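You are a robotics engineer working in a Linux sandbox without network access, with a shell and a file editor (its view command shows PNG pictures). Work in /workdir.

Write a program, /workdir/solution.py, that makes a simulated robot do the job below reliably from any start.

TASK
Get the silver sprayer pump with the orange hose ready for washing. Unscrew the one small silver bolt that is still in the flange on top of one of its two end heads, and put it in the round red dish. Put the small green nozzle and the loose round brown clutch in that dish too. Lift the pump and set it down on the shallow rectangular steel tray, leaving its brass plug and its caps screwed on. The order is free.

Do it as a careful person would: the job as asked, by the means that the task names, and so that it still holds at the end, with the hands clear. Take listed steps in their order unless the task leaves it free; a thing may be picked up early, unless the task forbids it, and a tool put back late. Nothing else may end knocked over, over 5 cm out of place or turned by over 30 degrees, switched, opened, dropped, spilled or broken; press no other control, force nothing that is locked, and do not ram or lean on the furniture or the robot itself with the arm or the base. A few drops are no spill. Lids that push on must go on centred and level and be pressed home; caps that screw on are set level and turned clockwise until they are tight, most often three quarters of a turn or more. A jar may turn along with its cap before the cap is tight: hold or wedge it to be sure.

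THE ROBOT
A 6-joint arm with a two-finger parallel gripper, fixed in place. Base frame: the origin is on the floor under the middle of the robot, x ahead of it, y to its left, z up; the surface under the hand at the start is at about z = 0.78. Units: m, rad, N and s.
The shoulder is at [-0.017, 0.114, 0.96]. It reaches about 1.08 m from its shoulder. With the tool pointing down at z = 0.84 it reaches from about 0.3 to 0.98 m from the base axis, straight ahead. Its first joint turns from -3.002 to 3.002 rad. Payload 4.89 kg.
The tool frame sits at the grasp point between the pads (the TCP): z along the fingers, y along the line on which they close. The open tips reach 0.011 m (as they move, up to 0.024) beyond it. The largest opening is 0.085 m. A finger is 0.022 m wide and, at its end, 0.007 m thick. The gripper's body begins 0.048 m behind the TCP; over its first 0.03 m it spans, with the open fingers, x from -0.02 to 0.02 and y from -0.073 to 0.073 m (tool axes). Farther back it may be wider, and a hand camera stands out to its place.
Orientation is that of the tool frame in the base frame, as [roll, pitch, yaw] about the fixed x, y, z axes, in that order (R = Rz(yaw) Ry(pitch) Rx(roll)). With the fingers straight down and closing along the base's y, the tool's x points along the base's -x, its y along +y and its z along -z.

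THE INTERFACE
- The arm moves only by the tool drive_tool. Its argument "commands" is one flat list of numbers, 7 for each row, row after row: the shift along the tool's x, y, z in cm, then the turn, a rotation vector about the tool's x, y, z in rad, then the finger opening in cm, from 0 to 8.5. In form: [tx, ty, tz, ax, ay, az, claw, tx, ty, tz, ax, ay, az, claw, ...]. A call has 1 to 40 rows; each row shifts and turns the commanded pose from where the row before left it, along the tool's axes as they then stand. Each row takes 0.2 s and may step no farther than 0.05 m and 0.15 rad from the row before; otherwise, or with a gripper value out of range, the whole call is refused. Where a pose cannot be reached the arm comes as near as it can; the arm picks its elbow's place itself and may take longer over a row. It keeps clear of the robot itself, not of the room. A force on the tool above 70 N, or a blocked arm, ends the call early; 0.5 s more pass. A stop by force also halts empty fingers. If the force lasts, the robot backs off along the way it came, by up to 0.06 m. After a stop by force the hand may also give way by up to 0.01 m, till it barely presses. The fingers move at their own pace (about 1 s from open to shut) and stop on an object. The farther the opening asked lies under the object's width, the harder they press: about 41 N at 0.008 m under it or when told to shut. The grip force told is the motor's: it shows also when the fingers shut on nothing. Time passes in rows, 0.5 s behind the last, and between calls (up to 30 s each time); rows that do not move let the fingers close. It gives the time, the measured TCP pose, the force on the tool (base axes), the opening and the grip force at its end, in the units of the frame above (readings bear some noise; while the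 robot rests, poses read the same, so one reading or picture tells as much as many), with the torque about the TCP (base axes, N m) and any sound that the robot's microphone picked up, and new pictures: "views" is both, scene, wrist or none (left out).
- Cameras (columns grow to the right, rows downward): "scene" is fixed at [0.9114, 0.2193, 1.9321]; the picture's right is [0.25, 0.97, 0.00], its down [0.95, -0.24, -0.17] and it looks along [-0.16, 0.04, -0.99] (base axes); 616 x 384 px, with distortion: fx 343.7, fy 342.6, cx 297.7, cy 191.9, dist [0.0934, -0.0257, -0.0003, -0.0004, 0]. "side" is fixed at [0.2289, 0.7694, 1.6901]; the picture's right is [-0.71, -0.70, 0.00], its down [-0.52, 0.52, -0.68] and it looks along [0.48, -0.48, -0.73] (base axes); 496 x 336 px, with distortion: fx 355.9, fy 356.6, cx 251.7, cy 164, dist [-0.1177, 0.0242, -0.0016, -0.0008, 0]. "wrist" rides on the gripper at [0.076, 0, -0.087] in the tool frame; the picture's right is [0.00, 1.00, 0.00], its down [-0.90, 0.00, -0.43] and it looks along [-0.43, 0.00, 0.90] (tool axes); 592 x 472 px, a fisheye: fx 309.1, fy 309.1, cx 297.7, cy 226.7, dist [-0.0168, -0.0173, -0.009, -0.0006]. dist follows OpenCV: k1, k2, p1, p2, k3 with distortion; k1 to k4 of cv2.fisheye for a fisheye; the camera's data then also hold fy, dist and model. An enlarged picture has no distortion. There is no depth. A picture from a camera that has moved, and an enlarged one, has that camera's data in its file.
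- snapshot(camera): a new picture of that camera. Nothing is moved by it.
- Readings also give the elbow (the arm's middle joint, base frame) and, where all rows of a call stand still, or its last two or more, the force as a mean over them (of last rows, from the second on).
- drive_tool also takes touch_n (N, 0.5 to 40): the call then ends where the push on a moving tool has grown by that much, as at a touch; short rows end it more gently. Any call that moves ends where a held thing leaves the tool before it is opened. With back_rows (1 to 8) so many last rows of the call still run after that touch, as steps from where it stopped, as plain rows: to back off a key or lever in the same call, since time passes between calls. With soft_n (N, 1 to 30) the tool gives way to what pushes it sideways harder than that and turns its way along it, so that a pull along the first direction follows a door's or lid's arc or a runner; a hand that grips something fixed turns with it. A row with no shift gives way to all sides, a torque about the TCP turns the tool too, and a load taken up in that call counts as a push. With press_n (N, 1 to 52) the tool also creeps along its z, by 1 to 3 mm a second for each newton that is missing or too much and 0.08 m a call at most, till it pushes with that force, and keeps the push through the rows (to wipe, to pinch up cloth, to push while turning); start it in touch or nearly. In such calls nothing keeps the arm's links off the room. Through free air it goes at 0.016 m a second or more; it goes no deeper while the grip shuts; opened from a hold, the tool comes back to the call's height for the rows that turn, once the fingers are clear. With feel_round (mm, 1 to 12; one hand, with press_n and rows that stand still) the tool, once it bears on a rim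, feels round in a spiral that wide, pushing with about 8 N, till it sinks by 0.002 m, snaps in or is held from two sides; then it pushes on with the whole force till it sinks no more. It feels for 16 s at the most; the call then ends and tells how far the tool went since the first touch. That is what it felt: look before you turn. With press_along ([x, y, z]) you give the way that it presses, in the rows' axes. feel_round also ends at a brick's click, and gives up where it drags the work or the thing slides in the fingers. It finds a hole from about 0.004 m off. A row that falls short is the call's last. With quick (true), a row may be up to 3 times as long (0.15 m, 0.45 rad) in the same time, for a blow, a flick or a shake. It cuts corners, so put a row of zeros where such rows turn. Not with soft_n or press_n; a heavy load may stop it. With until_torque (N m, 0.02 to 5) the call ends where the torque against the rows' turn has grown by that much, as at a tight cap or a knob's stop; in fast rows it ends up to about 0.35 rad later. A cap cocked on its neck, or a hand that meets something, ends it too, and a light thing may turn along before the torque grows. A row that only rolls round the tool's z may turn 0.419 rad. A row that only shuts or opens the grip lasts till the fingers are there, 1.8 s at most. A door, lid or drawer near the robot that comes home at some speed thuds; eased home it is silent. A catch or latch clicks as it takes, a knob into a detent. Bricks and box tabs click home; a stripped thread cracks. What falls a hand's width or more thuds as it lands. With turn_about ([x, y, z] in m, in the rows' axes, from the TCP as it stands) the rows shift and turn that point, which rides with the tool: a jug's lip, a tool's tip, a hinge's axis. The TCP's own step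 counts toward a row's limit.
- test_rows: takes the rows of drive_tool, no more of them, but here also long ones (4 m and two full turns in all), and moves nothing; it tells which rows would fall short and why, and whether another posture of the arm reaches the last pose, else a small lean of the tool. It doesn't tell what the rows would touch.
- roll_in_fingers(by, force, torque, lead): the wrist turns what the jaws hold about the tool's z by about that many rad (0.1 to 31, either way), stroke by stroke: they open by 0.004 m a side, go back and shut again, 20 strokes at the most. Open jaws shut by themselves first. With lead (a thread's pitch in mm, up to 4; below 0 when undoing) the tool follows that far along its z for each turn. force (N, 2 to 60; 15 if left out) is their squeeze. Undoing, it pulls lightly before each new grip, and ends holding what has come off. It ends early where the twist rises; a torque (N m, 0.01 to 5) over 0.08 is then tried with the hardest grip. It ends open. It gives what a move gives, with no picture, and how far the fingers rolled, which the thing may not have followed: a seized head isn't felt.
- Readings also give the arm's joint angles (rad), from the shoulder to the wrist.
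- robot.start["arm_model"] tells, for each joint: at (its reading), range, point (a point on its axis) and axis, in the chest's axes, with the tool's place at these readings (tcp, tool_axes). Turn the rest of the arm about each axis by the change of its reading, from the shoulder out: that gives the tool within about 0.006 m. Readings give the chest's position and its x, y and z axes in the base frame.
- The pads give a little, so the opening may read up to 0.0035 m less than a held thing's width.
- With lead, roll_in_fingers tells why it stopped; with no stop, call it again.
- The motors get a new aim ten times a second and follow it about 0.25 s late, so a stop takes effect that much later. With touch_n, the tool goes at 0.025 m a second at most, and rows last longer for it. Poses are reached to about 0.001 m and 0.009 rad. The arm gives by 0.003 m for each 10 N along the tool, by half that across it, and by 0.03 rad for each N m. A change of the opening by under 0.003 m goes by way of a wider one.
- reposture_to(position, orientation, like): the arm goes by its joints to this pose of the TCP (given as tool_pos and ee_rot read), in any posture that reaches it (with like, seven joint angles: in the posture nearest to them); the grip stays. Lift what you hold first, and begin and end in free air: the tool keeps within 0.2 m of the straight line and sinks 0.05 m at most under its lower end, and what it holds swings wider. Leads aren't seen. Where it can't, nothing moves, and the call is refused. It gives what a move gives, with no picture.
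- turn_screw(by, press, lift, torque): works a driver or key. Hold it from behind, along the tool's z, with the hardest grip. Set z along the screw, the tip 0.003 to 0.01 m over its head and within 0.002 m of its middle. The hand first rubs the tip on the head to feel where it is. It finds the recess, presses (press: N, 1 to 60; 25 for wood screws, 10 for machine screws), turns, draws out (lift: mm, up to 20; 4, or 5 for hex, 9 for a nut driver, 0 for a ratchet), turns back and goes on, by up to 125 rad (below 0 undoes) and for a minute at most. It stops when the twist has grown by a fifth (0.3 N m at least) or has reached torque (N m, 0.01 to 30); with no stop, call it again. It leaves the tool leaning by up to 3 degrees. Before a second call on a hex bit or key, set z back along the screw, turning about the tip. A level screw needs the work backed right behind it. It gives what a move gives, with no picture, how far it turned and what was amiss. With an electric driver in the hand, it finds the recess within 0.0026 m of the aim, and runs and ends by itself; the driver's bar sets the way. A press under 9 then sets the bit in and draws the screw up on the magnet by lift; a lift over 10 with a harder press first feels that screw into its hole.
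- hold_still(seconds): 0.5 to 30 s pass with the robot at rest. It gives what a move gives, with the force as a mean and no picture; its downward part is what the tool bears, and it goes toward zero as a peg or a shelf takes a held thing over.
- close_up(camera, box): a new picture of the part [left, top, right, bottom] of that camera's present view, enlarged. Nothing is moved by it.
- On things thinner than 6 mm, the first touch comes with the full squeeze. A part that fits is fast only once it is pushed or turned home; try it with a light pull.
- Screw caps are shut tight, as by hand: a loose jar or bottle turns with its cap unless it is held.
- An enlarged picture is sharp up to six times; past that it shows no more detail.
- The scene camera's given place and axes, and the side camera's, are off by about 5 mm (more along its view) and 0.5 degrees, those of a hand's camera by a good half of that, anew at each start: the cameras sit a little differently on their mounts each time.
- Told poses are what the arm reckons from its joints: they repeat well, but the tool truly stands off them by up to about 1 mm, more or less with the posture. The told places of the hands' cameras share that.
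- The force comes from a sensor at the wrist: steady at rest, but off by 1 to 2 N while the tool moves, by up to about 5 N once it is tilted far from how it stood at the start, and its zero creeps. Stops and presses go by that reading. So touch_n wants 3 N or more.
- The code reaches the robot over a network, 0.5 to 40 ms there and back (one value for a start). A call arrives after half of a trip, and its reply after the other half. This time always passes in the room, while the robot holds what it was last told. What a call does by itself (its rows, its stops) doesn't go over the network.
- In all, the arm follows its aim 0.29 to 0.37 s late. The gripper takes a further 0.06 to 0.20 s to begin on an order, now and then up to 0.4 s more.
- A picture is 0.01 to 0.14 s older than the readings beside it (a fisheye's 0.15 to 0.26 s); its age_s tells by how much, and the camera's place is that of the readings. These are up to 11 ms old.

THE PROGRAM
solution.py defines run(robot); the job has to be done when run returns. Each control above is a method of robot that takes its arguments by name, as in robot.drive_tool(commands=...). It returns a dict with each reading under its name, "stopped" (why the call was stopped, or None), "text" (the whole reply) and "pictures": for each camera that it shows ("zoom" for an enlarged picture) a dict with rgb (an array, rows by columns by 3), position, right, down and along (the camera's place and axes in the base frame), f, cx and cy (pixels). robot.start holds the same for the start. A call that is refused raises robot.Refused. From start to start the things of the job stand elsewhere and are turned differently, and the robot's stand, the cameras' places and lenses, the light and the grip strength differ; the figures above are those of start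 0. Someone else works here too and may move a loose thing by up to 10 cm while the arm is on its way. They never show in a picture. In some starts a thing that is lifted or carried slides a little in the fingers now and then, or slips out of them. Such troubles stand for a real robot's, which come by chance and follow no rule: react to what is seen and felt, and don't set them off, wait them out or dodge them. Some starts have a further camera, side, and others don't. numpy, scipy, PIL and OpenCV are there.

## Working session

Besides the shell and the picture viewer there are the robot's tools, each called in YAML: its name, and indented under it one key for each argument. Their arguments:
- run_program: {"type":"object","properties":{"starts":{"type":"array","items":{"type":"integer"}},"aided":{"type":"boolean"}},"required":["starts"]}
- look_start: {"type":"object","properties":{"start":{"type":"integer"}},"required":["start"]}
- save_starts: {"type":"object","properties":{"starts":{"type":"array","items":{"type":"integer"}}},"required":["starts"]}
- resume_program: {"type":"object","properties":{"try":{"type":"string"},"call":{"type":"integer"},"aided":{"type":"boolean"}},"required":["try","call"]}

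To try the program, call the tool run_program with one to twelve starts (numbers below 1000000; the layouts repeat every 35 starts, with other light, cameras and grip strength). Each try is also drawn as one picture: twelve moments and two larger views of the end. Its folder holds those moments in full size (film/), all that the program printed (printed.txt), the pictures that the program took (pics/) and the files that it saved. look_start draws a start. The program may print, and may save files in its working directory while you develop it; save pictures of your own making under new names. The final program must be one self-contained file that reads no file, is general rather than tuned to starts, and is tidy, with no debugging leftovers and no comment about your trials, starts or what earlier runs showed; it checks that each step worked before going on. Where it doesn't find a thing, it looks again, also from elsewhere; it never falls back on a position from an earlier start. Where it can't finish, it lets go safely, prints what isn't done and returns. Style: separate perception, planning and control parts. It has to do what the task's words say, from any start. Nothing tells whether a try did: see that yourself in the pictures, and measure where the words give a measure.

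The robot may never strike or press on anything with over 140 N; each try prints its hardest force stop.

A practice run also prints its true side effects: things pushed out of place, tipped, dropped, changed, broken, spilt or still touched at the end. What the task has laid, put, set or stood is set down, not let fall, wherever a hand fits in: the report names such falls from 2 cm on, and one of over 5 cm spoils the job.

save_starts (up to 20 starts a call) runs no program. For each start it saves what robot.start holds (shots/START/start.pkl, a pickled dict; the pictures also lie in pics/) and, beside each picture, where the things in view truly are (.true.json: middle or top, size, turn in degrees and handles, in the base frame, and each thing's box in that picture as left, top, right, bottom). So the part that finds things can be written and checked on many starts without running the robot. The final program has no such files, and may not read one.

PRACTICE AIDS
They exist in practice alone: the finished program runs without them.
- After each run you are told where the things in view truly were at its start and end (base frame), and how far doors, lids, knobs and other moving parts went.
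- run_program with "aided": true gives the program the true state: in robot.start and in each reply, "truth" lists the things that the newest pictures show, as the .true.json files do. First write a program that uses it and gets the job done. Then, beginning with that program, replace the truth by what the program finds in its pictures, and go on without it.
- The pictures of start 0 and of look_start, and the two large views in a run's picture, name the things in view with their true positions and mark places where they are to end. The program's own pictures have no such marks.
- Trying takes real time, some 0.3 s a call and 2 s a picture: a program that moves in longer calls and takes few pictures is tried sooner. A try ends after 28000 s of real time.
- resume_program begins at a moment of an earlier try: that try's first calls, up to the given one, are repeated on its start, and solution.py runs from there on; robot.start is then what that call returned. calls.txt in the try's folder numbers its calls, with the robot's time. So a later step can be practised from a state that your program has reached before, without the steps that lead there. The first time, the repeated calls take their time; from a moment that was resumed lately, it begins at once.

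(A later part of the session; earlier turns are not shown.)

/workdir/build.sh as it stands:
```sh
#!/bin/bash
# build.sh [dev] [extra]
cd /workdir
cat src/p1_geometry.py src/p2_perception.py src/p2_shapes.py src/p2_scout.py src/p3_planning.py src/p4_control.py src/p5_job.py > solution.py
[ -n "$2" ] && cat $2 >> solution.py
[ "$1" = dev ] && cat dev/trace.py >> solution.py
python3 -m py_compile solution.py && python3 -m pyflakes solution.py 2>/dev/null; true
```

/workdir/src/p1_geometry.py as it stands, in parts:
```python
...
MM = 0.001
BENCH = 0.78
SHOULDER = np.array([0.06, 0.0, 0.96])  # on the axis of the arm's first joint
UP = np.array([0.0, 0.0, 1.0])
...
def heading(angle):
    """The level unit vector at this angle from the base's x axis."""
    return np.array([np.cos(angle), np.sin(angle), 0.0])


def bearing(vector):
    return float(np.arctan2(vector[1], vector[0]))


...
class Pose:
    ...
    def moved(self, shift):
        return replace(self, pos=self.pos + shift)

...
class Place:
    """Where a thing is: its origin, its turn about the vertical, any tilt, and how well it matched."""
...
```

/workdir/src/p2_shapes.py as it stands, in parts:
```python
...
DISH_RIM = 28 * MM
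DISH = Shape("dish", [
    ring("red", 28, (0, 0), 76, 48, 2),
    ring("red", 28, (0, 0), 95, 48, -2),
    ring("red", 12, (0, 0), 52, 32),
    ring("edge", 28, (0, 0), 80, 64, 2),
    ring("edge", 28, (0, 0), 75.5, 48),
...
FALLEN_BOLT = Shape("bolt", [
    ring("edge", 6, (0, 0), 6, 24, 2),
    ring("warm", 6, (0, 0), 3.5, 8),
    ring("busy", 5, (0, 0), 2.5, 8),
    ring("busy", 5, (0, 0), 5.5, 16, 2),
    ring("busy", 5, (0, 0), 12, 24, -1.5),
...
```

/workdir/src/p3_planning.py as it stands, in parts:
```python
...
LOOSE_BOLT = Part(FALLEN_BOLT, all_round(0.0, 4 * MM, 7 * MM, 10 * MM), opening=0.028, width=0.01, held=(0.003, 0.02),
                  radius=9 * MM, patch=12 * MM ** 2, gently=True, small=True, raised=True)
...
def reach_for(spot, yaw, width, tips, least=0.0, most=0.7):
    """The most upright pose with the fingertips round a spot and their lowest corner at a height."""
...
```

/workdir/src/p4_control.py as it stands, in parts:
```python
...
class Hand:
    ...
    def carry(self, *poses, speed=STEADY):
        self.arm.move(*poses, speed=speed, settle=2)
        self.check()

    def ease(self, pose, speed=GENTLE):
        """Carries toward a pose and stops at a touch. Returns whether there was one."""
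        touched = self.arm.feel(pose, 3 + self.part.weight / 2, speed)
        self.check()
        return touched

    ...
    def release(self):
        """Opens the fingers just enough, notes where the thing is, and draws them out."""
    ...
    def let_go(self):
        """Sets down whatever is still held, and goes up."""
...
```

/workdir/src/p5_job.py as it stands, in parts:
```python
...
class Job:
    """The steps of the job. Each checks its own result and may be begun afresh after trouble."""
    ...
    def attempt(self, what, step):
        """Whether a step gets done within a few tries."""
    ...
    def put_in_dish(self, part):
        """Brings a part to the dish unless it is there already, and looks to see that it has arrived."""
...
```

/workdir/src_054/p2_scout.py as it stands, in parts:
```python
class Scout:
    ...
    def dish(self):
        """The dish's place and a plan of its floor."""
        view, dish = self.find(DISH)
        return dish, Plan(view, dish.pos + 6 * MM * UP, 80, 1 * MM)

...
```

View /workdir/v/a.png

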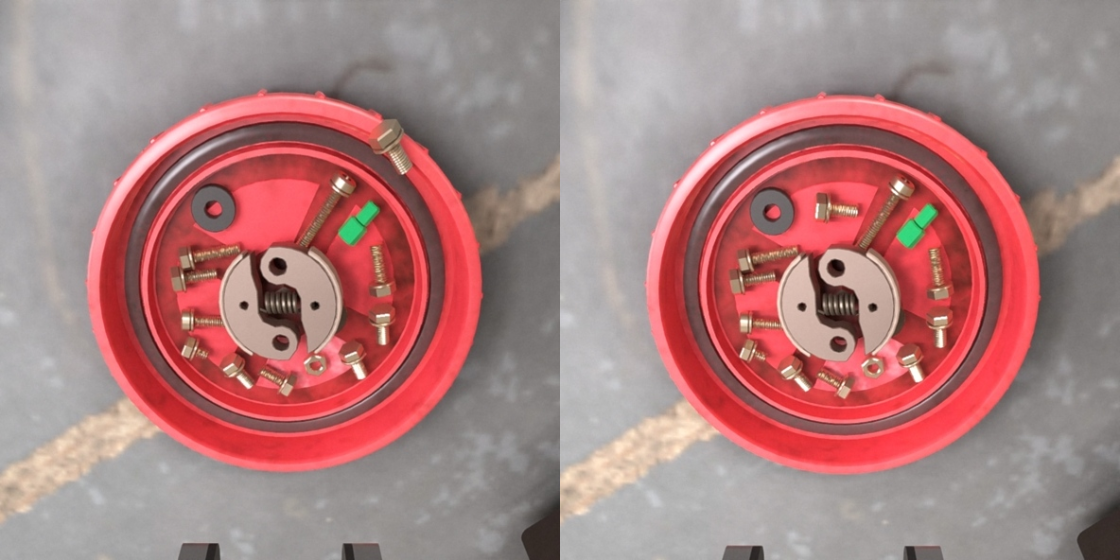

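```bash
cd /workdir && cat > dev/x12.py <<'EOF'


def run(robot):
    job = Job(robot); arm, scout, hand = job.arm, job.scout, job.hand
    hand.let_go()
    scout.known[DISH.name] = Place(np.array([0.999, 0.072, BENCH]))
    scout.known[FALLEN_BOLT.name] = Place(np.array([0.94, 0.1, BENCH])); job.hole = np.array([0.57, 0.34, 0.86])
    normal, spots = job.lay_in_dish, [(-0.4, 73.5), (0.6, 73.5), (0.0, 73), (0.9, 73)]
    def lay(part, dish, floor, hang):
        print("holding, width", round(arm.width * 1000, 1), np.round(arm.pose.pos * 1000))
        if not spots: return normal(part, dish, floor, hang)
        a, r = spots.pop(0); way = bearing(dish.pos - SHOULDER) + a
        pose = reach_for(dish.pos - r * MM * heading(way), way, part.width, BENCH + DISH_RIM)
        hand.carry(arm.aim.moved(0.015 * UP), pose.moved(0.015 * UP)); hand.ease(pose); hand.release()
    job.lay_in_dish = lay
    print(job.attempt("bolt", lambda: job.put_in_dish(LOOSE_BOLT)))
EOF
./build.sh dev dev/x12.py
```

```text
(no output)
```

resume_program:
  try: "055_start120"
  call: 275

```text
start 120: the program ran to its end; ended at 791 s after 99 calls; force stops 0; side effects: none; picture: runs/058_start120/film.png
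truly, at the start (base frame, m): green nozzle middle [0.644, 0.41, 0.784], turned -158.0 degrees; red tank lid middle [0.999, 0.072, 0.794], turned 130.0 degrees; sprayer pump middle [0.77, 0.525, 0.825], turned -82.0 degrees; steel parts tray middle [0.45, 0.28, 0.791], turned -90.0 degrees; loose clutch middle [0.646, 0.37, 0.785], turned -90.0 degrees; small screwdriver middle [0.595, 0.099, 0.786], turned 162.0 degrees; 4.5 mm T-handle hex key middle [0.666, 0.018, 0.785], turned -80.0 degrees; long T-spanner middle [0.702, 0.036, 0.796], turned 16.0 degrees; blue rag middle [0.72, 0.117, 0.793]; 3 mm T-handle hex key middle [0.714, 0.002, 0.787], turned -117.0 degrees; 4 mm T-handle hex key middle [0.794, 0.041, 0.785], turned -86.0 degrees; steel pin middle [0.8, 0.084, 0.789], turned -172.0 degrees; 3 mm T-handle hex key middle [0.822, 0.02, 0.787], turned -98.0 degrees; green screwdriver middle [0.755, -0.264, 0.941], turned -58.0 degrees; yellow screwdriver middle [0.888, -0.19, 0.943], turned -59.0 degrees; cleaning brush middle [0.806, -0.245, 0.94], turned 122.0 degrees
truly, at the end (base frame, m): green nozzle middle [0.965, 0.1, 0.788], turned 145.0 degrees; red tank lid middle [0.999, 0.072, 0.794], turned 130.0 degrees; sprayer pump middle [0.451, 0.281, 0.827], turned 0.0 degrees; steel parts tray middle [0.451, 0.28, 0.791], turned -90.0 degrees; loose clutch middle [0.996, 0.069, 0.796], turned -83.0 degrees; head bolt middle [0.978, 0.035, 0.794], turned -7.0 degrees; long socket screw middle [0.964, 0.084, 0.788], turned 49.0 degrees; thick rusty nut middle [0.999, 0.072, 0.787], turned 130.0 degrees; valve seat middle [1.004, 0.09, 0.789], turned 130.0 degrees; 20 mm hexagon screw middle [0.982, 0.038, 0.788], turned 29.0 degrees; 14 mm hexagon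 screw middle [0.993, 0.032, 0.788], turned 174.0 degrees; long M6 bolt middle [0.983, 0.111, 0.789], turned 119.0 degrees; plunger seal middle [0.964, 0.041, 0.787], turned 130.0 degrees; long socket screw middle [1.014, 0.045, 0.788], turned 8.0 degrees; head bolt middle [1.009, 0.116, 0.789], turned 86.0 degrees; head bolt middle [1.027, 0.107, 0.789], turned 103.0 degrees
holding, width 19.1 [934. 103. 833.]
While trying to bolt: the bolt is not seen in the dish.
holding, width 19.1 [930.  93. 833.]
While trying to bolt: the bolt is not seen in the dish.
holding, width 19.1 [944.  22. 833.]
While trying to bolt: the bolt is not seen in the dish.
holding, width 9.9 [929.  63. 833.]
True
```

```bash
cd /workdir && grep -n "lump_on_rim\|area_changed" runs/058_start120/log.txt | cut -c1-200; python3 - <<'EOF'
import cv2,numpy as np,re
L=open('/workdir/runs/058_start120/log.txt').read()
ns=[int(n) for n in re.findall(r'lump_on_rim V(\d+)',L)]
a=[cv2.resize(cv2.imread('/workdir/runs/058_start120/V%03d.jpg'%n),(380,380)) for n in ns]
while len(a)%4: a.append(a[0]*0)
cv2.imwrite('/workdir/v/a.png',np.vstack([np.hstack(a[i:i+4]) for i in range(0,len(a),4)]))
EOF
```

```text
13: 669.6   lump_on_rim V2 P(999.6 70.4 780.0 a0.0 s0.66) -> P(934.2 103.5 808.0 a-26.8 s0.19) 
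39: 695.0   lump_on_rim V7 P(1000.2 70.4 780.0 a0.0 s0.67) -> P(929.9 93.4 808.0 a-18.1 s0.18) 
54: 701.4   lump_on_rim V10 P(1000.2 70.4 780.0 a0.0 s0.66) -> P(929.8 93.3 808.0 a-18.0 s0.17) 
81: 727.8   lump_on_rim V15 P(1000.2 70.4 780.0 a0.0 s0.70) -> P(944.5 21.2 808.0 a41.5 s0.15) 
96: 734.1   lump_on_rim V18 P(1000.2 70.4 780.0 a0.0 s0.68) -> P(944.5 21.3 808.0 a41.4 s0.15) 
122: 759.6   lump_on_rim V23 P(1000.2 70.4 780.0 a0.0 s0.71) -> P(928.2 63.0 808.0 a5.9 s0.18) 
137: 765.8   lump_on_rim V26 P(1001.2 70.4 780.0 a0.0 s0.68) -> P(928.2 63.0 808.0 a5.8 s0.17) 
163: 790.5   lump_on_rim V31 P(1000.4 70.4 780.0 a0.0 s0.67) -> None 
165: 790.5  area_changed  V29 P(1000.4 70.4 780.0 a0.0 s0.67) -> 0.000202 
```

View /workdir/v/a.png

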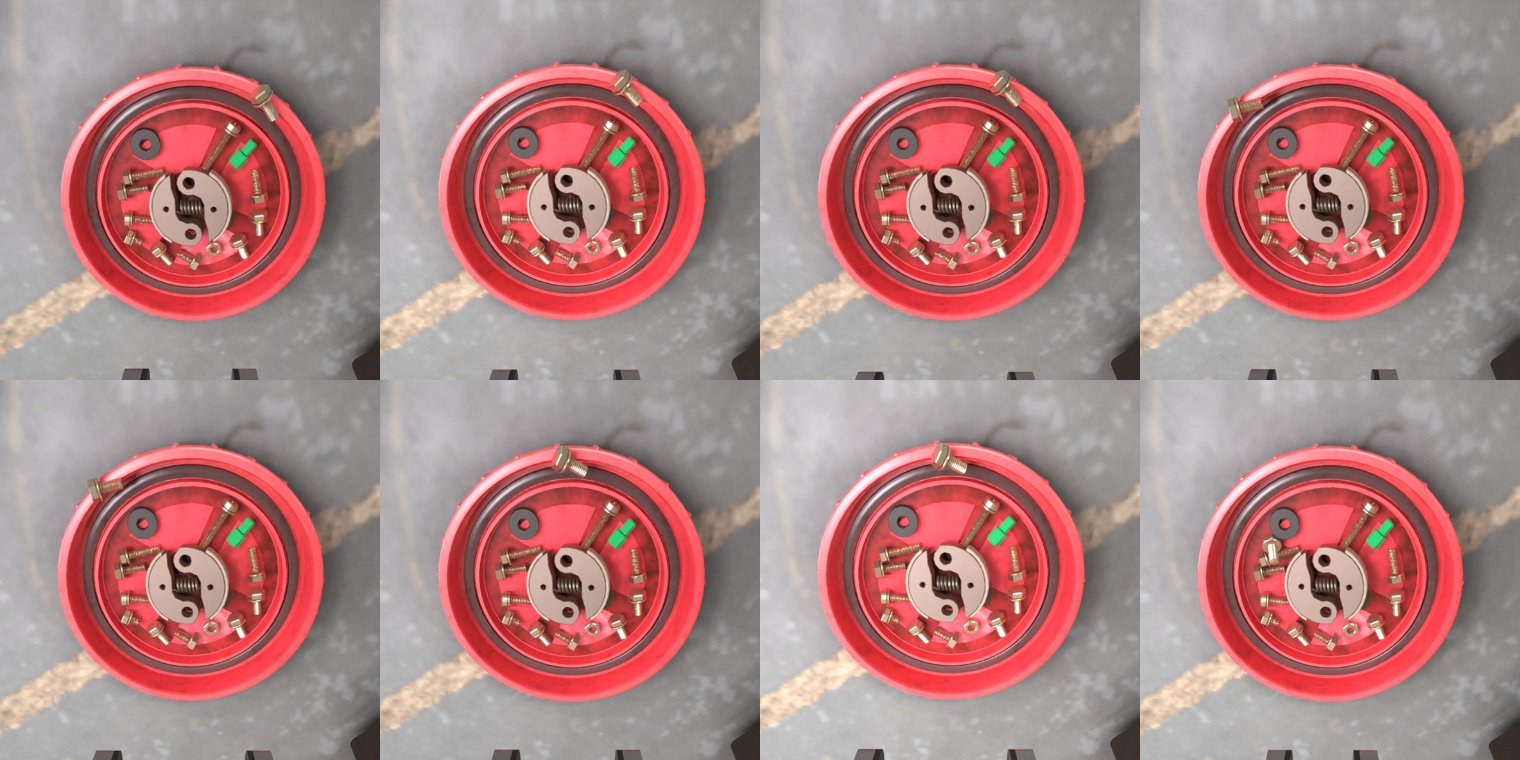

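```bash
cd /workdir && ./build.sh && cp -r src src_059 && wc -l solution.py && awk 'length>120' solution.py | wc -l && grep -n "open(\|pickle\|imwrite\|truth" solution.py
```

```text
1772 solution.py
0
```

run_program:
  starts: [127,128,129,130,131,132,133,134,135,136,137,138]

```text
start 127: the program ran to its end; ended at 683 s after 315 calls; force stops 0; side effects: none; picture: runs/059_start127/film.png
truly, at the start (base frame, m): green nozzle middle [0.644, 0.36, 0.784], turned -158.0 degrees; red tank lid middle [1.047, 0.022, 0.794], turned -121.0 degrees; sprayer pump middle [0.769, 0.475, 0.825], turned -82.0 degrees; steel parts tray middle [0.45, 0.23, 0.791], turned -90.0 degrees; loose clutch middle [0.646, 0.321, 0.785], turned -90.0 degrees; small screwdriver middle [0.595, 0.049, 0.786], turned 162.0 degrees; 4.5 mm T-handle hex key middle [0.666, -0.032, 0.785], turned -80.0 degrees; long T-spanner middle [0.702, -0.014, 0.796], turned 16.0 degrees; blue rag middle [0.72, 0.067, 0.793]; 3 mm T-handle hex key middle [0.714, -0.048, 0.787], turned -117.0 degrees; 4 mm T-handle hex key middle [0.794, -0.009, 0.785], turned -86.0 degrees; steel pin middle [0.8, 0.034, 0.789], turned -172.0 degrees; 3 mm T-handle hex key middle [0.822, -0.03, 0.787], turned -98.0 degrees; green screwdriver middle [0.755, -0.314, 0.941], turned -58.0 degrees; yellow screwdriver middle [0.888, -0.24, 0.943], turned -59.0 degrees; cleaning brush middle [0.806, -0.294, 0.94], turned 122.0 degrees
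truly, at the end (base frame, m): green nozzle middle [1.051, 0.075, 0.788], turned -178.0 degrees; red tank lid middle [1.047, 0.022, 0.794], turned -121.0 degrees; right head's rear bolt hole middle [0.57, 0.288, 0.851], turned 0.0 degrees; sprayer pump middle [0.448, 0.232, 0.826], turned 0.0 degrees; steel parts tray middle [0.45, 0.229, 0.791], turned -90.0 degrees; loose clutch middle [1.017, 0.023, 0.799], turned -149.0 degrees; drain plug middle [0.449, 0.285, 0.866], turned 0.0 degrees; clutch drum middle [0.448, 0.155, 0.826], turned to 0.1 degrees (shut 0.0, open 360.0); grease cup middle [0.354, 0.225, 0.834], turned 180.0 degrees; grease cup middle [0.542, 0.224, 0.834], turned 180.0 degrees; oil cap middle [0.449, 0.319, 0.83], turned 0.0 degrees; small screwdriver middle [0.595, 0.049, 0.786], turned 162.0 degrees; 4.5 mm T-handle hex key middle [0.666, -0.032, 0.785], turned -80.0 degrees; blue rag middle [0.72, 0.067, 0.793]; long T-spanner middle [0.702, -0.014, 0.796], turned 16.0 degrees; 10 mm spanner middle [0.729, 0.333, 0.783], turned -92.0 degrees
truly, parts that move: clutch drum turns from 0 (shut) to 360 (open) degrees: 0 at the start, 0 to 0.1 on the way, 0.1 at the end; clutch rotor turns from 0 (shut) to 360 (open) degrees: 0 at the start, 0 to 0 on the way, 0 at the end; primer bulb slides from 0 (shut) to 6 (open) mm: -0 at the start, -0 to -0 on the way, -0 at the end

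start 128: the program ran to its end; ended at 760 s after 339 calls; force stops 0; side effects: none; picture: runs/059_start128/film.png
truly, at the start (base frame, m): green nozzle middle [0.644, 0.41, 0.784], turned -158.0 degrees; red tank lid middle [0.965, 0.075, 0.794], turned -92.0 degrees; sprayer pump middle [0.77, 0.525, 0.825], turned -82.0 degrees; steel parts tray middle [0.45, 0.28, 0.791], turned -90.0 degrees; loose clutch middle [0.646, 0.37, 0.785], turned -90.0 degrees; green screwdriver middle [0.755, -0.264, 0.941], turned -58.0 degrees; 24 mm spanner middle [0.48, -0.322, 0.787], turned -88.0 degrees; cleaning brush middle [0.806, -0.245, 0.94], turned 122.0 degrees; long T-spanner middle [0.702, 0.036, 0.796], turned 16.0 degrees; 4.5 mm T-handle hex key middle [0.666, 0.018, 0.785], turned -80.0 degrees; small screwdriver middle [0.595, 0.099, 0.786], turned 162.0 degrees; 19 mm plug spanner middle [0.834, -0.208, 0.945], turned -59.0 degrees; tool tray middle [0.831, -0.235, 0.942], turned -58.0 degrees; 3 mm T-handle hex key middle [0.714, 0.002, 0.787], turned -117.0 degrees; yellow screwdriver middle [0.888, -0.19, 0.943], turned -59.0 degrees; 12 mm spanner middle [0.868, -0.203, 0.938], turned -58.0 degrees
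truly, at the end (base frame, m): green nozzle middle [1.008, 0.055, 0.788], turned 146.0 degrees; red tank lid middle [0.965, 0.075, 0.794], turned -92.0 degrees; right head's rear bolt hole middle [0.568, 0.34, 0.851], turned 0.0 degrees; sprayer pump middle [0.447, 0.283, 0.826], turned 0.0 degrees; steel parts tray middle [0.45, 0.28, 0.791], turned -90.0 degrees; loose clutch middle [0.965, 0.075, 0.797], turned -83.0 degrees; drain plug middle [0.447, 0.336, 0.866], turned 0.0 degrees; clutch drum middle [0.447, 0.206, 0.826], turned to -0.0 degrees (shut 0.0, open 360.0); grease cup middle [0.353, 0.276, 0.834], turned 180.0 degrees; grease cup middle [0.541, 0.275, 0.834], turned 180.0 degrees; oil cap middle [0.447, 0.371, 0.83], turned 0.0 degrees; small screwdriver middle [0.595, 0.099, 0.786], turned 162.0 degrees; 4.5 mm T-handle hex key middle [0.666, 0.018, 0.785], turned -80.0 degrees; blue rag middle [0.72, 0.117, 0.793]; long T-spanner middle [0.702, 0.036, 0.796], turned 16.0 degrees; 10 mm spanner middle [0.727, 0.383, 0.783], turned -93.0 degrees
truly, parts that move: clutch drum turns from 0 (shut) to 360 (open) degrees: 0 at the start, 0 to 0 on the way, -0 at the end; clutch rotor turns from 0 (shut) to 360 (open) degrees: 0 at the start, 0 to 0 on the way, 0 at the end; primer bulb slides from 0 (shut) to 6 (open) mm: -0 at the start, -0 to -0 on the way, -0 at the end; starter handle slides from 0 (shut) to 450 (open) mm: -0 at the start, -0 to -0 on the way, -0 at the end; choke lever turns from 0 (shut) to 60 (open) degrees: 0 at the start, 0 to 0 on the way, 0 at the end
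While trying to look the pump over: a port of the pump is not where it was expected.

start 129: the program ran to its end; ended at 732 s after 325 calls; force stops 0; side effects: none; picture: runs/059_start129/film.png
truly, at the start (base frame, m): green nozzle middle [0.644, 0.36, 0.784], turned -158.0 degrees; red tank lid middle [1.038, 0.021, 0.794], turned -33.0 degrees; sprayer pump middle [0.77, 0.475, 0.825], turned -82.0 degrees; steel parts tray middle [0.45, 0.23, 0.791], turned -90.0 degrees; loose clutch middle [0.646, 0.32, 0.785], turned -90.0 degrees; short T-spanner middle [0.544, 0.51, 0.786], turned 18.0 degrees; clutch rotor middle [0.425, 0.675, 0.84], turned to -0.0 degrees (shut 0.0, open 360.0); stripped engine middle [0.451, 0.697, 0.844], turned -90.0 degrees; primer bulb middle [0.395, 0.737, 0.873], slid to -0.0 (shut 0.0, open 0.006); choke lever middle [0.437, 0.771, 0.893], turned to 0.0 degrees (shut 0.0, open 60.0); clutch drum middle [0.693, 0.464, 0.825], turned to 0.0 degrees (shut 0.0, open 360.0); clutch rotor middle [0.661, 0.635, 0.846], turned to 0.0 degrees (shut 0.0, open 360.0); black-hooded engine middle [0.679, 0.686, 0.87], turned -90.0 degrees; valve cover middle [0.693, 0.593, 0.787], turned -70.0 degrees; square timber block middle [0.615, 0.712, 0.798], turned -90.0 degrees; grease cup middle [0.749, 0.567, 0.833], turned 98.0 degrees
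truly, at the end (base frame, m): green nozzle middle [1.004, -0.016, 0.788], turned 150.0 degrees; red tank lid middle [1.038, 0.021, 0.794], turned -33.0 degrees; right head's rear bolt hole middle [0.57, 0.289, 0.851], turned 0.0 degrees; sprayer pump middle [0.449, 0.232, 0.826], turned 0.0 degrees; steel parts tray middle [0.449, 0.23, 0.791], turned -90.0 degrees; loose clutch middle [1.024, 0.036, 0.796], turned -154.0 degrees; drain plug middle [0.449, 0.286, 0.866], turned 0.0 degrees; clutch drum middle [0.448, 0.155, 0.826], turned to 0.0 degrees (shut 0.0, open 360.0); grease cup middle [0.355, 0.225, 0.834], turned 180.0 degrees; grease cup middle [0.543, 0.224, 0.834], turned 180.0 degrees; oil cap middle [0.449, 0.32, 0.83], turned 0.0 degrees; small screwdriver middle [0.595, 0.049, 0.786], turned 162.0 degrees; 4.5 mm T-handle hex key middle [0.666, -0.032, 0.785], turned -80.0 degrees; blue rag middle [0.72, 0.067, 0.793]; long T-spanner middle [0.702, -0.014, 0.796], turned 16.0 degrees; 10 mm spanner middle [0.728, 0.333, 0.783], turned -92.0 degrees
truly, parts that move: clutch rotor turns from 0 (shut) to 360 (open) degrees: -0 at the start, -0 to -0 on the way, -0 at the end; primer bulb slides from 0 (shut) to 6 (open) mm: -0 at the start, -0 to -0 on the way, -0 at the end; choke lever turns from 0 (shut) to 60 (open) degrees: 0 at the start, 0 to 0 on the way, -0 at the end; clutch drum turns from 0 (shut) to 360 (open) degrees: 0 at the start, 0 to 0 on the way, 0 at the end; clutch rotor turns from 0 (shut) to 360 (open) degrees: 0 at the start, 0 to 0 on the way, 0 at the end; clutch rotor turns from 0 (shut) to 360 (open) degrees: 0 at the start, 0 to 0 on the way, 0 at the end; clutch rotor turns from 0 (shut) to 360 (open) degrees: -0 at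 the start, -0 to -0 on the way, -0 at the end

start 130: the program ran to its end; ended at 798 s after 348 calls; force stops 0; side effects: none; picture: runs/059_start130/film.png
truly, at the start (base frame, m): green nozzle middle [0.644, 0.31, 0.784], turned -158.0 degrees; red tank lid middle [0.996, -0.032, 0.794], turned 123.0 degrees; sprayer pump middle [0.769, 0.425, 0.825], turned -82.0 degrees; steel parts tray middle [0.45, 0.18, 0.791], turned -90.0 degrees; loose clutch middle [0.646, 0.271, 0.785], turned -90.0 degrees; small screwdriver middle [0.595, -0.001, 0.786], turned 162.0 degrees; long T-spanner middle [0.702, -0.064, 0.796], turned 16.0 degrees; 4.5 mm T-handle hex key middle [0.666, -0.082, 0.785], turned -80.0 degrees; blue rag middle [0.72, 0.017, 0.793]; 3 mm T-handle hex key middle [0.714, -0.098, 0.787], turned -117.0 degrees; green screwdriver middle [0.755, -0.364, 0.941], turned -58.0 degrees; 4 mm T-handle hex key middle [0.794, -0.059, 0.785], turned -86.0 degrees; cleaning brush middle [0.806, -0.344, 0.94], turned 122.0 degrees; steel pin middle [0.8, -0.016, 0.789], turned -172.0 degrees; yellow screwdriver middle [0.888, -0.29, 0.943], turned -59.0 degrees; 19 mm plug spanner middle [0.834, -0.308, 0.945], turned -59.0 degrees
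truly, at the end (base frame, m): green nozzle middle [0.953, -0.032, 0.788], turned 162.0 degrees; red tank lid middle [0.996, -0.032, 0.794], turned 123.0 degrees; right head's rear bolt hole middle [0.572, 0.239, 0.851], turned -1.0 degrees; sprayer pump middle [0.45, 0.183, 0.826], turned -1.0 degrees; steel parts tray middle [0.45, 0.18, 0.791], turned -90.0 degrees; loose clutch middle [0.994, -0.031, 0.797], turned -89.0 degrees; drain plug middle [0.451, 0.236, 0.866], turned -1.0 degrees; clutch drum middle [0.449, 0.106, 0.826], turned to 0.0 degrees (shut 0.0, open 360.0); grease cup middle [0.356, 0.176, 0.834], turned 179.0 degrees; grease cup middle [0.544, 0.174, 0.834], turned 179.0 degrees; oil cap middle [0.451, 0.27, 0.83], turned -1.0 degrees; small screwdriver middle [0.595, -0.001, 0.786], turned 162.0 degrees; 4.5 mm T-handle hex key middle [0.666, -0.082, 0.785], turned -80.0 degrees; blue rag middle [0.72, 0.017, 0.793]; long T-spanner middle [0.702, -0.064, 0.796], turned 16.0 degrees; 10 mm spanner middle [0.728, 0.283, 0.783], turned -92.0 degrees
truly, parts that move: clutch drum turns from 0 (shut) to 360 (open) degrees: 0 at the start, 0 to 0 on the way, 0 at the end; clutch rotor turns from 0 (shut) to 360 (open) degrees: 0 at the start, 0 to 0 on the way, 0 at the end; primer bulb slides from 0 (shut) to 6 (open) mm: -0 at the start, -0 to -0 on the way, -0 at the end

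start 131: the program ran to its end; ended at 727 s after 338 calls; force stops 0; side effects: none; picture: runs/059_start131/film.png
truly, at the start (base frame, m): green nozzle middle [0.644, 0.36, 0.784], turned -158.0 degrees; red tank lid middle [0.981, 0.02, 0.794], turned -65.0 degrees; sprayer pump middle [0.77, 0.475, 0.825], turned -82.0 degrees; steel parts tray middle [0.45, 0.23, 0.791], turned -90.0 degrees; loose clutch middle [0.646, 0.32, 0.785], turned -90.0 degrees; small screwdriver middle [0.595, 0.049, 0.786], turned 162.0 degrees; blue rag middle [0.72, 0.067, 0.793]; 4.5 mm T-handle hex key middle [0.666, -0.032, 0.785], turned -80.0 degrees; long T-spanner middle [0.702, -0.014, 0.796], turned 16.0 degrees; 10 mm spanner middle [0.729, 0.332, 0.783], turned -92.0 degrees; grease cup middle [0.775, 0.381, 0.833], turned 98.0 degrees; 3 mm T-handle hex key middle [0.714, -0.048, 0.787], turned -117.0 degrees; clutch drum middle [0.693, 0.464, 0.825], turned to 0.0 degrees (shut 0.0, open 360.0); 4 mm T-handle hex key middle [0.794, -0.009, 0.785], turned -86.0 degrees; steel pin middle [0.8, 0.034, 0.789], turned -172.0 degrees; head bolt middle [0.843, 0.363, 0.853], turned -82.0 degrees
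truly, at the end (base frame, m): green nozzle middle [1.028, 0.012, 0.788], turned 154.0 degrees; red tank lid middle [0.981, 0.02, 0.794], turned -65.0 degrees; right head's rear bolt hole middle [0.57, 0.286, 0.85], turned 0.0 degrees; sprayer pump middle [0.449, 0.229, 0.827], turned 0.0 degrees; steel parts tray middle [0.449, 0.229, 0.791], turned -90.0 degrees; loose clutch middle [0.98, 0.019, 0.797], turned -89.0 degrees; drain plug middle [0.449, 0.283, 0.866], turned 0.0 degrees; clutch drum middle [0.448, 0.152, 0.829], turned to 0.0 degrees (shut 0.0, open 360.0); grease cup middle [0.355, 0.222, 0.835], turned 180.0 degrees; grease cup middle [0.543, 0.221, 0.835], turned 180.0 degrees; oil cap middle [0.449, 0.317, 0.829], turned 0.0 degrees; small screwdriver middle [0.595, 0.049, 0.786], turned 162.0 degrees; 4.5 mm T-handle hex key middle [0.666, -0.032, 0.785], turned -80.0 degrees; blue rag middle [0.72, 0.067, 0.793]; long T-spanner middle [0.702, -0.014, 0.796], turned 16.0 degrees; 10 mm spanner middle [0.729, 0.332, 0.783], turned -93.0 degrees
truly, parts that move: clutch drum turns from 0 (shut) to 360 (open) degrees: 0 at the start, 0 to 0.1 on the way, 0 at the end; clutch rotor turns from 0 (shut) to 360 (open) degrees: 0 at the start, 0 to 0 on the way, 0 at the end; primer bulb slides from 0 (shut) to 6 (open) mm: -0 at the start, -0 to -0 on the way, -0 at the end; choke lever turns from 0 (shut) to 60 (open) degrees: 0 at the start, 0 to 0 on the way, 0 at the end

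start 132: the program ran to its end; ended at 696 s after 321 calls; force stops 0; side effects: none; picture: runs/059_start132/film.png
truly, at the start (base frame, m): green nozzle middle [0.644, 0.36, 0.784], turned -158.0 degrees; red tank lid middle [0.999, 0.022, 0.794], turned 47.0 degrees; sprayer pump middle [0.769, 0.475, 0.825], turned -82.0 degrees; steel parts tray middle [0.45, 0.23, 0.791], turned -90.0 degrees; loose clutch middle [0.646, 0.321, 0.785], turned -90.0 degrees; green screwdriver middle [0.755, -0.314, 0.941], turned -58.0 degrees; long T-spanner middle [0.702, -0.014, 0.796], turned 16.0 degrees; 4.5 mm T-handle hex key middle [0.666, -0.032, 0.785], turned -80.0 degrees; small screwdriver middle [0.595, 0.049, 0.786], turned 162.0 degrees; cleaning brush middle [0.806, -0.294, 0.94], turned 122.0 degrees; 19 mm plug spanner middle [0.834, -0.258, 0.945], turned -59.0 degrees; 3 mm T-handle hex key middle [0.714, -0.048, 0.787], turned -117.0 degrees; yellow screwdriver middle [0.888, -0.24, 0.943], turned -59.0 degrees; blue rag middle [0.72, 0.067, 0.793]; tool tray middle [0.831, -0.285, 0.942], turned -58.0 degrees; teal screwdriver middle [0.906, -0.227, 0.943], turned -57.0 degrees
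truly, at the end (base frame, m): green nozzle middle [0.98, 0.061, 0.788], turned 141.0 degrees; red tank lid middle [0.999, 0.022, 0.794], turned 47.0 degrees; right head's rear bolt hole middle [0.571, 0.288, 0.85], turned -1.0 degrees; sprayer pump middle [0.449, 0.232, 0.827], turned -1.0 degrees; steel parts tray middle [0.45, 0.23, 0.791], turned -90.0 degrees; loose clutch middle [0.991, 0.021, 0.796], turned -168.0 degrees; drain plug middle [0.45, 0.286, 0.866], turned -1.0 degrees; clutch drum middle [0.448, 0.155, 0.829], turned to 0.0 degrees (shut 0.0, open 360.0); grease cup middle [0.355, 0.226, 0.835], turned 179.0 degrees; grease cup middle [0.543, 0.224, 0.835], turned 179.0 degrees; oil cap middle [0.45, 0.32, 0.829], turned -1.0 degrees; small screwdriver middle [0.595, 0.049, 0.786], turned 162.0 degrees; 4.5 mm T-handle hex key middle [0.666, -0.032, 0.785], turned -80.0 degrees; blue rag middle [0.72, 0.067, 0.793]; long T-spanner middle [0.702, -0.014, 0.796], turned 16.0 degrees; 10 mm spanner middle [0.729, 0.332, 0.783], turned -92.0 degrees
truly, parts that move: clutch drum turns from 0 (shut) to 360 (open) degrees: 0 at the start, 0 to 0.1 on the way, 0 at the end; clutch rotor turns from 0 (shut) to 360 (open) degrees: 0 at the start, 0 to 0 on the way, 0 at the end; primer bulb slides from 0 (shut) to 6 (open) mm: -0 at the start, -0 to -0 on the way, -0 at the end; clutch rotor turns from 0 (shut) to 360 (open) degrees: 0 at the start, 0 to 0 on the way, 0 at the end; choke lever turns from 0 (shut) to 60 (open) degrees: -0 at the start, -0 to -0 on the way, -0 at the end; clutch rotor turns from 0 (shut) to 360 (open) degrees: -0 at the start, -0 to -0 on the way, -0 at the end

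start 133: the program ran to its end; ended at 844 s after 392 calls; force stops 0; side effects: none; picture: runs/059_start133/film.png
truly, at the start (base frame, m): green nozzle middle [0.644, 0.31, 0.784], turned -158.0 degrees; red tank lid middle [0.856, 0.164, 0.794], turned 1.0 degrees; sprayer pump middle [0.769, 0.425, 0.825], turned -82.0 degrees; steel parts tray middle [0.45, 0.18, 0.791], turned -90.0 degrees; loose clutch middle [0.646, 0.271, 0.785], turned -90.0 degrees; small screwdriver middle [0.595, -0.001, 0.786], turned 162.0 degrees; 4.5 mm T-handle hex key middle [0.666, -0.082, 0.785], turned -80.0 degrees; long T-spanner middle [0.702, -0.064, 0.796], turned 16.0 degrees; blue rag middle [0.72, 0.017, 0.793]; 3 mm T-handle hex key middle [0.714, -0.098, 0.787], turned -117.0 degrees; 4 mm T-handle hex key middle [0.794, -0.059, 0.785], turned -86.0 degrees; steel pin middle [0.8, -0.016, 0.789], turned -172.0 degrees; 3 mm T-handle hex key middle [0.822, -0.08, 0.787], turned -98.0 degrees; green screwdriver middle [0.755, -0.364, 0.941], turned -58.0 degrees; head bolt middle [0.817, 0.146, 0.789], turned -16.0 degrees; stubby screw middle [0.808, 0.167, 0.789], turned -149.0 degrees
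truly, at the end (base frame, m): green nozzle middle [0.893, 0.169, 0.788], turned -175.0 degrees; red tank lid middle [0.856, 0.164, 0.794], turned 1.0 degrees; right head's rear bolt hole middle [0.57, 0.237, 0.85], turned 0.0 degrees; sprayer pump middle [0.448, 0.18, 0.827], turned 0.0 degrees; steel parts tray middle [0.449, 0.18, 0.791], turned -90.0 degrees; loose clutch middle [0.856, 0.167, 0.796], turned -78.0 degrees; drain plug middle [0.449, 0.234, 0.866], turned 0.0 degrees; clutch drum middle [0.448, 0.103, 0.829], turned to 0.0 degrees (shut 0.0, open 360.0); grease cup middle [0.354, 0.173, 0.835], turned 180.0 degrees; grease cup middle [0.542, 0.172, 0.835], turned 180.0 degrees; oil cap middle [0.449, 0.268, 0.829], turned 0.0 degrees; small screwdriver middle [0.595, -0.001, 0.786], turned 162.0 degrees; 4.5 mm T-handle hex key middle [0.666, -0.082, 0.785], turned -80.0 degrees; blue rag middle [0.72, 0.017, 0.793]; long T-spanner middle [0.702, -0.064, 0.796], turned 16.0 degrees; 10 mm spanner middle [0.729, 0.285, 0.783], turned -92.0 degrees
truly, parts that move: clutch drum turns from 0 (shut) to 360 (open) degrees: 0 at the start, 0 to 0.2 on the way, 0 at the end; clutch rotor turns from 0 (shut) to 360 (open) degrees: 0 at the start, 0 to 0 on the way, -0 at the end
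While trying to unscrew the bolt and put it in the dish: the 10 mm spanner has slipped out of the fingers.

start 134: the program ran to its end; ended at 910 s after 434 calls; force stops 0; side effects: none; picture: runs/059_start134/film.png
truly, at the start (base frame, m): green nozzle middle [0.644, 0.36, 0.784], turned -158.0 degrees; red tank lid middle [0.992, 0.002, 0.794], turned -105.0 degrees; sprayer pump middle [0.77, 0.475, 0.825], turned -82.0 degrees; steel parts tray middle [0.45, 0.23, 0.791], turned -90.0 degrees; loose clutch middle [0.646, 0.32, 0.785], turned -90.0 degrees; clutch rotor middle [0.425, 0.675, 0.84], turned to -0.0 degrees (shut 0.0, open 360.0); primer bulb middle [0.395, 0.737, 0.873], slid to -0.0 (shut 0.0, open 0.006); stripped engine middle [0.451, 0.697, 0.844], turned -90.0 degrees; choke lever middle [0.437, 0.771, 0.893], turned to 0.0 degrees (shut 0.0, open 60.0); short T-spanner middle [0.544, 0.51, 0.786], turned 18.0 degrees; clutch rotor middle [0.661, 0.635, 0.846], turned to 0.0 degrees (shut 0.0, open 360.0); clutch drum middle [0.693, 0.464, 0.825], turned to 0.0 degrees (shut 0.0, open 360.0)
truly, at the end (base frame, m): green nozzle middle [1.021, -0.037, 0.788], turned 134.0 degrees; red tank lid middle [0.992, 0.002, 0.794], turned -105.0 degrees; right head's rear bolt hole middle [0.567, 0.29, 0.851], turned 0.0 degrees; sprayer pump middle [0.447, 0.232, 0.826], turned 0.0 degrees; steel parts tray middle [0.449, 0.23, 0.791], turned -90.0 degrees; loose clutch middle [0.993, 0.001, 0.796], turned -169.0 degrees; drain plug middle [0.446, 0.286, 0.866], turned 0.0 degrees; clutch drum middle [0.447, 0.155, 0.826], turned to -0.0 degrees (shut 0.0, open 360.0); grease cup middle [0.353, 0.225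, 0.834], turned -180.0 degrees; grease cup middle [0.541, 0.225, 0.834], turned -180.0 degrees; oil cap middle [0.446, 0.32, 0.83], turned 0.0 degrees; small screwdriver middle [0.595, 0.049, 0.786], turned 162.0 degrees; 4.5 mm T-handle hex key middle [0.666, -0.032, 0.785], turned -80.0 degrees; blue rag middle [0.72, 0.067, 0.793]; long T-spanner middle [0.702, -0.014, 0.796], turned 16.0 degrees; 10 mm spanner middle [0.728, 0.333, 0.783], turned -93.0 degrees
truly, parts that move: clutch rotor turns from 0 (shut) to 360 (open) degrees: -0 at the start, -0 to -0 on the way, -0 at the end; primer bulb slides from 0 (shut) to 6 (open) mm: -0 at the start, -0 to -0 on the way, -0 at the end; choke lever turns from 0 (shut) to 60 (open) degrees: 0 at the start, 0 to 0 on the way, 0 at the end; clutch rotor turns from 0 (shut) to 360 (open) degrees: 0 at the start, 0 to 0 on the way, 0 at the end; clutch drum turns from 0 (shut) to 360 (open) degrees: 0 at the start, 0 to 0 on the way, -0 at the end; clutch rotor turns from 0 (shut) to 360 (open) degrees: 0 at the start, 0 to 0 on the way, 0 at the end
While trying to unscrew the bolt and put it in the dish: the 10 mm spanner has slipped out of the fingers.
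While trying to unscrew the bolt and put it in the dish: the bolt has slipped out of the fingers.

start 135: the program ran to its end; ended at 732 s after 317 calls; force stops 0; side effects: none; picture: runs/059_start135/film.png
truly, at the start (base frame, m): red tank lid middle [1.028, 0.061, 0.794], turned -154.0 degrees; sprayer pump middle [0.77, 0.525, 0.825], turned -82.0 degrees; steel parts tray middle [0.45, 0.28, 0.791], turned -90.0 degrees; loose clutch middle [0.646, 0.37, 0.785], turned -90.0 degrees; clutch rotor middle [0.425, 0.725, 0.84], turned to -0.0 degrees (shut 0.0, open 360.0); primer bulb middle [0.395, 0.787, 0.873], slid to -0.0 (shut 0.0, open 0.006); stripped engine middle [0.451, 0.747, 0.844], turned -90.0 degrees; short T-spanner middle [0.544, 0.56, 0.786], turned 18.0 degrees; choke lever middle [0.437, 0.821, 0.893], turned to 0.0 degrees (shut 0.0, open 60.0)
truly, at the end (base frame, m): green nozzle middle [1.023, 0.109, 0.788], turned 141.0 degrees; red tank lid middle [1.028, 0.061, 0.794], turned -154.0 degrees; right head's rear bolt hole middle [0.57, 0.336, 0.85], turned -1.0 degrees; sprayer pump middle [0.449, 0.28, 0.827], turned -1.0 degrees; steel parts tray middle [0.449, 0.28, 0.791], turned -90.0 degrees; loose clutch middle [1.02, 0.048, 0.797], turned -104.0 degrees; drain plug middle [0.449, 0.334, 0.866], turned -1.0 degrees; clutch drum middle [0.448, 0.203, 0.829], turned to -0.0 degrees (shut 0.0, open 360.0); grease cup middle [0.354, 0.274, 0.835], turned 179.0 degrees; grease cup middle [0.542, 0.271, 0.835], turned 179.0 degrees; oil cap middle [0.45, 0.367, 0.829], turned -1.0 degrees; small screwdriver middle [0.595, 0.099, 0.786], turned 162.0 degrees; 4.5 mm T-handle hex key middle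 [0.666, 0.018, 0.785], turned -80.0 degrees; blue rag middle [0.72, 0.117, 0.793]; long T-spanner middle [0.702, 0.036, 0.796], turned 16.0 degrees; 10 mm spanner middle [0.729, 0.382, 0.783], turned -92.0 degrees
truly, parts that move: clutch rotor turns from 0 (shut) to 360 (open) degrees: -0 at the start, -0 to -0 on the way, 0 at the end; primer bulb slides from 0 (shut) to 6 (open) mm: -0 at the start, -0 to -0 on the way, -0 at the end; choke lever turns from 0 (shut) to 60 (open) degrees: 0 at the start, 0 to 0 on the way, -0 at the end; clutch drum turns from 0 (shut) to 360 (open) degrees: 0 at the start, 0 to 0 on the way, -0 at the end
While trying to put the clutch in the dish: the fingers have missed the clutch.

start 136: the program ran to its end; ended at 720 s after 318 calls; force stops 0; side effects: none; picture: runs/059_start136/film.png
truly, at the start (base frame, m): green nozzle middle [0.644, 0.36, 0.784], turned -158.0 degrees; red tank lid middle [1.004, 0.019, 0.794], turned 143.0 degrees; sprayer pump middle [0.77, 0.475, 0.825], turned -82.0 degrees; steel parts tray middle [0.45, 0.23, 0.791], turned -90.0 degrees; loose clutch middle [0.646, 0.32, 0.785], turned -90.0 degrees; short T-spanner middle [0.544, 0.51, 0.786], turned 18.0 degrees; clutch rotor middle [0.425, 0.675, 0.84], turned to -0.0 degrees (shut 0.0, open 360.0); stripped engine middle [0.451, 0.697, 0.844], turned -90.0 degrees; primer bulb middle [0.395, 0.737, 0.873], slid to -0.0 (shut 0.0, open 0.006); choke lever middle [0.437, 0.771, 0.893], turned to 0.0 degrees (shut 0.0, open 60.0); clutch drum middle [0.693, 0.464, 0.825], turned to 0.0 degrees (shut 0.0, open 360.0)
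truly, at the end (base frame, m): green nozzle middle [0.963, 0.04, 0.788], turned 138.0 degrees; red tank lid middle [1.004, 0.019, 0.794], turned 143.0 degrees; right head's rear bolt hole middle [0.568, 0.29, 0.851], turned 0.0 degrees; sprayer pump middle [0.447, 0.233, 0.826], turned 0.0 degrees; steel parts tray middle [0.45, 0.23, 0.791], turned -90.0 degrees; loose clutch middle [1.002, 0.02, 0.797], turned -169.0 degrees; drain plug middle [0.447, 0.286, 0.866], turned 0.0 degrees; clutch drum middle [0.447, 0.156, 0.826], turned to 0.0 degrees (shut 0.0, open 360.0); grease cup middle [0.353, 0.225, 0.834], turned 180.0 degrees; grease cup middle [0.541, 0.225, 0.834], turned 180.0 degrees; oil cap middle [0.447, 0.32, 0.83], turned 0.0 degrees; small screwdriver middle [0.595, 0.049, 0.786], turned 162.0 degrees; 4.5 mm T-handle hex key middle [0.666, -0.032, 0.785], turned -80.0 degrees; blue rag middle [0.72, 0.067, 0.793]; long T-spanner middle [0.702, -0.014, 0.796], turned 16.0 degrees; 10 mm spanner middle [0.727, 0.332, 0.783], turned -92.0 degrees
truly, parts that move: clutch rotor turns from 0 (shut) to 360 (open) degrees: -0 at the start, -0 to -0 on the way, 0 at the end; primer bulb slides from 0 (shut) to 6 (open) mm: -0 at the start, -0 to -0 on the way, -0 at the end; choke lever turns from 0 (shut) to 60 (open) degrees: 0 at the start, 0 to 0 on the way, -0 at the end; clutch drum turns from 0 (shut) to 360 (open) degrees: 0 at the start, 0 to 0 on the way, 0 at the end; clutch rotor turns from 0 (shut) to 360 (open) degrees: 0 at the start, 0 to 0 on the way, 0 at the end; clutch rotor turns from 0 (shut) to 360 (open) degrees: -0 at the start, -0 to -0 on the way, -0 at the end

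start 137: the program ran to its end; ended at 689 s after 316 calls; force stops 0; side effects: none; picture: runs/059_start137/film.png
truly, at the start (base frame, m): green nozzle middle [0.644, 0.31, 0.784], turned -158.0 degrees; red tank lid middle [0.886, 0.172, 0.794], turned -178.0 degrees; sprayer pump middle [0.77, 0.425, 0.825], turned -82.0 degrees; steel parts tray middle [0.45, 0.18, 0.791], turned -90.0 degrees; loose clutch middle [0.646, 0.27, 0.785], turned -90.0 degrees; clutch rotor middle [0.425, 0.625, 0.84], turned to -0.0 degrees (shut 0.0, open 360.0); primer bulb middle [0.395, 0.687, 0.873], slid to -0.0 (shut 0.0, open 0.006); stripped engine middle [0.451, 0.647, 0.844], turned -90.0 degrees; choke lever middle [0.437, 0.721, 0.893], turned to 0.0 degrees (shut 0.0, open 60.0); short T-spanner middle [0.544, 0.46, 0.786], turned 18.0 degrees; clutch rotor middle [0.661, 0.585, 0.846], turned to 0.0 degrees (shut 0.0, open 360.0)
truly, at the end (base frame, m): green nozzle middle [0.839, 0.161, 0.788], turned 170.0 degrees; red tank lid middle [0.886, 0.172, 0.794], turned -178.0 degrees; right head's rear bolt hole middle [0.571, 0.238, 0.851], turned 0.0 degrees; sprayer pump middle [0.451, 0.179, 0.827], turned 0.0 degrees; steel parts tray middle [0.45, 0.18, 0.791], turned -90.0 degrees; loose clutch middle [0.888, 0.17, 0.796], turned -77.0 degrees; drain plug middle [0.45, 0.233, 0.866], turned 0.0 degrees; clutch drum middle [0.451, 0.102, 0.829], turned to -0.1 degrees (shut 0.0, open 360.0); grease cup middle [0.357, 0.171, 0.835], turned -180.0 degrees; grease cup middle [0.545, 0.172, 0.835], turned -180.0 degrees; oil cap middle [0.45, 0.267, 0.829], turned 0.0 degrees; small screwdriver middle [0.595, -0.001, 0.786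], turned 162.0 degrees; 4.5 mm T-handle hex key middle [0.666, -0.082, 0.785], turned -80.0 degrees; blue rag middle [0.72, 0.017, 0.793]; long T-spanner middle [0.702, -0.064, 0.796], turned 16.0 degrees; 10 mm spanner middle [0.729, 0.283, 0.783], turned -92.0 degrees
truly, parts that move: clutch rotor turns from 0 (shut) to 360 (open) degrees: -0 at the start, -0 to -0 on the way, -0 at the end; primer bulb slides from 0 (shut) to 6 (open) mm: -0 at the start, -0 to -0 on the way, -0 at the end; choke lever turns from 0 (shut) to 60 (open) degrees: 0 at the start, 0 to 0 on the way, 0 at the end; clutch rotor turns from 0 (shut) to 360 (open) degrees: 0 at the start, 0 to 0 on the way, 0 at the end; clutch drum turns from 0 (shut) to 360 (open) degrees: 0 at the start, -0.1 to 0 on the way, -0.1 at the end; clutch rotor turns from 0 (shut) to 360 (open) degrees: 0 at the start, 0 to 0 on the way, 0 at the end

start 138: the program ran to its end; ended at 787 s after 361 calls; force stops 0; side effects: none; picture: runs/059_start138/film.png
truly, at the start (base frame, m): green nozzle middle [0.644, 0.36, 0.784], turned -158.0 degrees; red tank lid middle [1.041, 0.023, 0.794], turned 133.0 degrees; sprayer pump middle [0.77, 0.475, 0.825], turned -82.0 degrees; steel parts tray middle [0.45, 0.23, 0.791], turned -90.0 degrees; loose clutch middle [0.646, 0.32, 0.785], turned -90.0 degrees; short T-spanner middle [0.544, 0.51, 0.786], turned 18.0 degrees; clutch drum middle [0.693, 0.464, 0.825], turned to 0.0 degrees (shut 0.0, open 360.0); 10 mm spanner middle [0.729, 0.332, 0.783], turned -92.0 degrees; grease cup middle [0.775, 0.381, 0.833], turned 98.0 degrees; clutch rotor middle [0.425, 0.675, 0.84], turned to -0.0 degrees (shut 0.0, open 360.0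); stripped engine middle [0.451, 0.697, 0.844], turned -90.0 degrees; clutch rotor middle [0.661, 0.635, 0.846], turned to 0.0 degrees (shut 0.0, open 360.0); grease cup middle [0.749, 0.567, 0.833], turned 98.0 degrees; drain plug middle [0.822, 0.482, 0.865], turned -82.0 degrees; valve cover middle [0.693, 0.593, 0.787], turned -70.0 degrees; small screwdriver middle [0.595, 0.049, 0.786], turned 162.0 degrees
truly, at the end (base frame, m): green nozzle middle [1.044, 0.077, 0.788], turned 173.0 degrees; red tank lid middle [1.041, 0.023, 0.794], turned 133.0 degrees; right head's rear bolt hole middle [0.569, 0.287, 0.85], turned 0.0 degrees; sprayer pump middle [0.448, 0.229, 0.827], turned 0.0 degrees; steel parts tray middle [0.449, 0.23, 0.791], turned -90.0 degrees; loose clutch middle [1.013, 0.026, 0.794], turned -107.0 degrees; drain plug middle [0.448, 0.283, 0.866], turned 0.0 degrees; clutch drum middle [0.448, 0.152, 0.829], turned to 0.0 degrees (shut 0.0, open 360.0); grease cup middle [0.354, 0.222, 0.835], turned 180.0 degrees; grease cup middle [0.542, 0.222, 0.835], turned 180.0 degrees; oil cap middle [0.448, 0.317, 0.829], turned 0.0 degrees; small screwdriver middle [0.595, 0.049, 0.786], turned 162.0 degrees; 4.5 mm T-handle hex key middle [0.666, -0.032, 0.785], turned -80.0 degrees; blue rag middle [0.72, 0.067, 0.793]; long T-spanner middle [0.702, -0.014, 0.796], turned 16.0 degrees; 10 mm spanner middle [0.727, 0.331, 0.783], turned -92.0 degrees
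truly, parts that move: clutch drum turns from 0 (shut) to 360 (open) degrees: 0 at the start, 0 to 0.1 on the way, 0 at the end; clutch rotor turns from 0 (shut) to 360 (open) degrees: -0 at the start, -0 to -0 on the way, -0 at the end; clutch rotor turns from 0 (shut) to 360 (open) degrees: 0 at the start, 0 to 0 on the way, 0 at the end; clutch rotor turns from 0 (shut) to 360 (open) degrees: 0 at the start, 0 to 0 on the way, 0 at the end; primer bulb slides from 0 (shut) to 6 (open) mm: -0 at the start, -0 to -0 on the way, -0 at the end; choke lever turns from 0 (shut) to 60 (open) degrees: -0 at the start, -0 to -0 on the way, -0 at the end; clutch rotor turns from 0 (shut) to 360 (open) degrees: -0 at the start, -0 to -0 on the way, -0 at the end
While trying to put the clutch in the dish: the clutch is no longer where it was.
```

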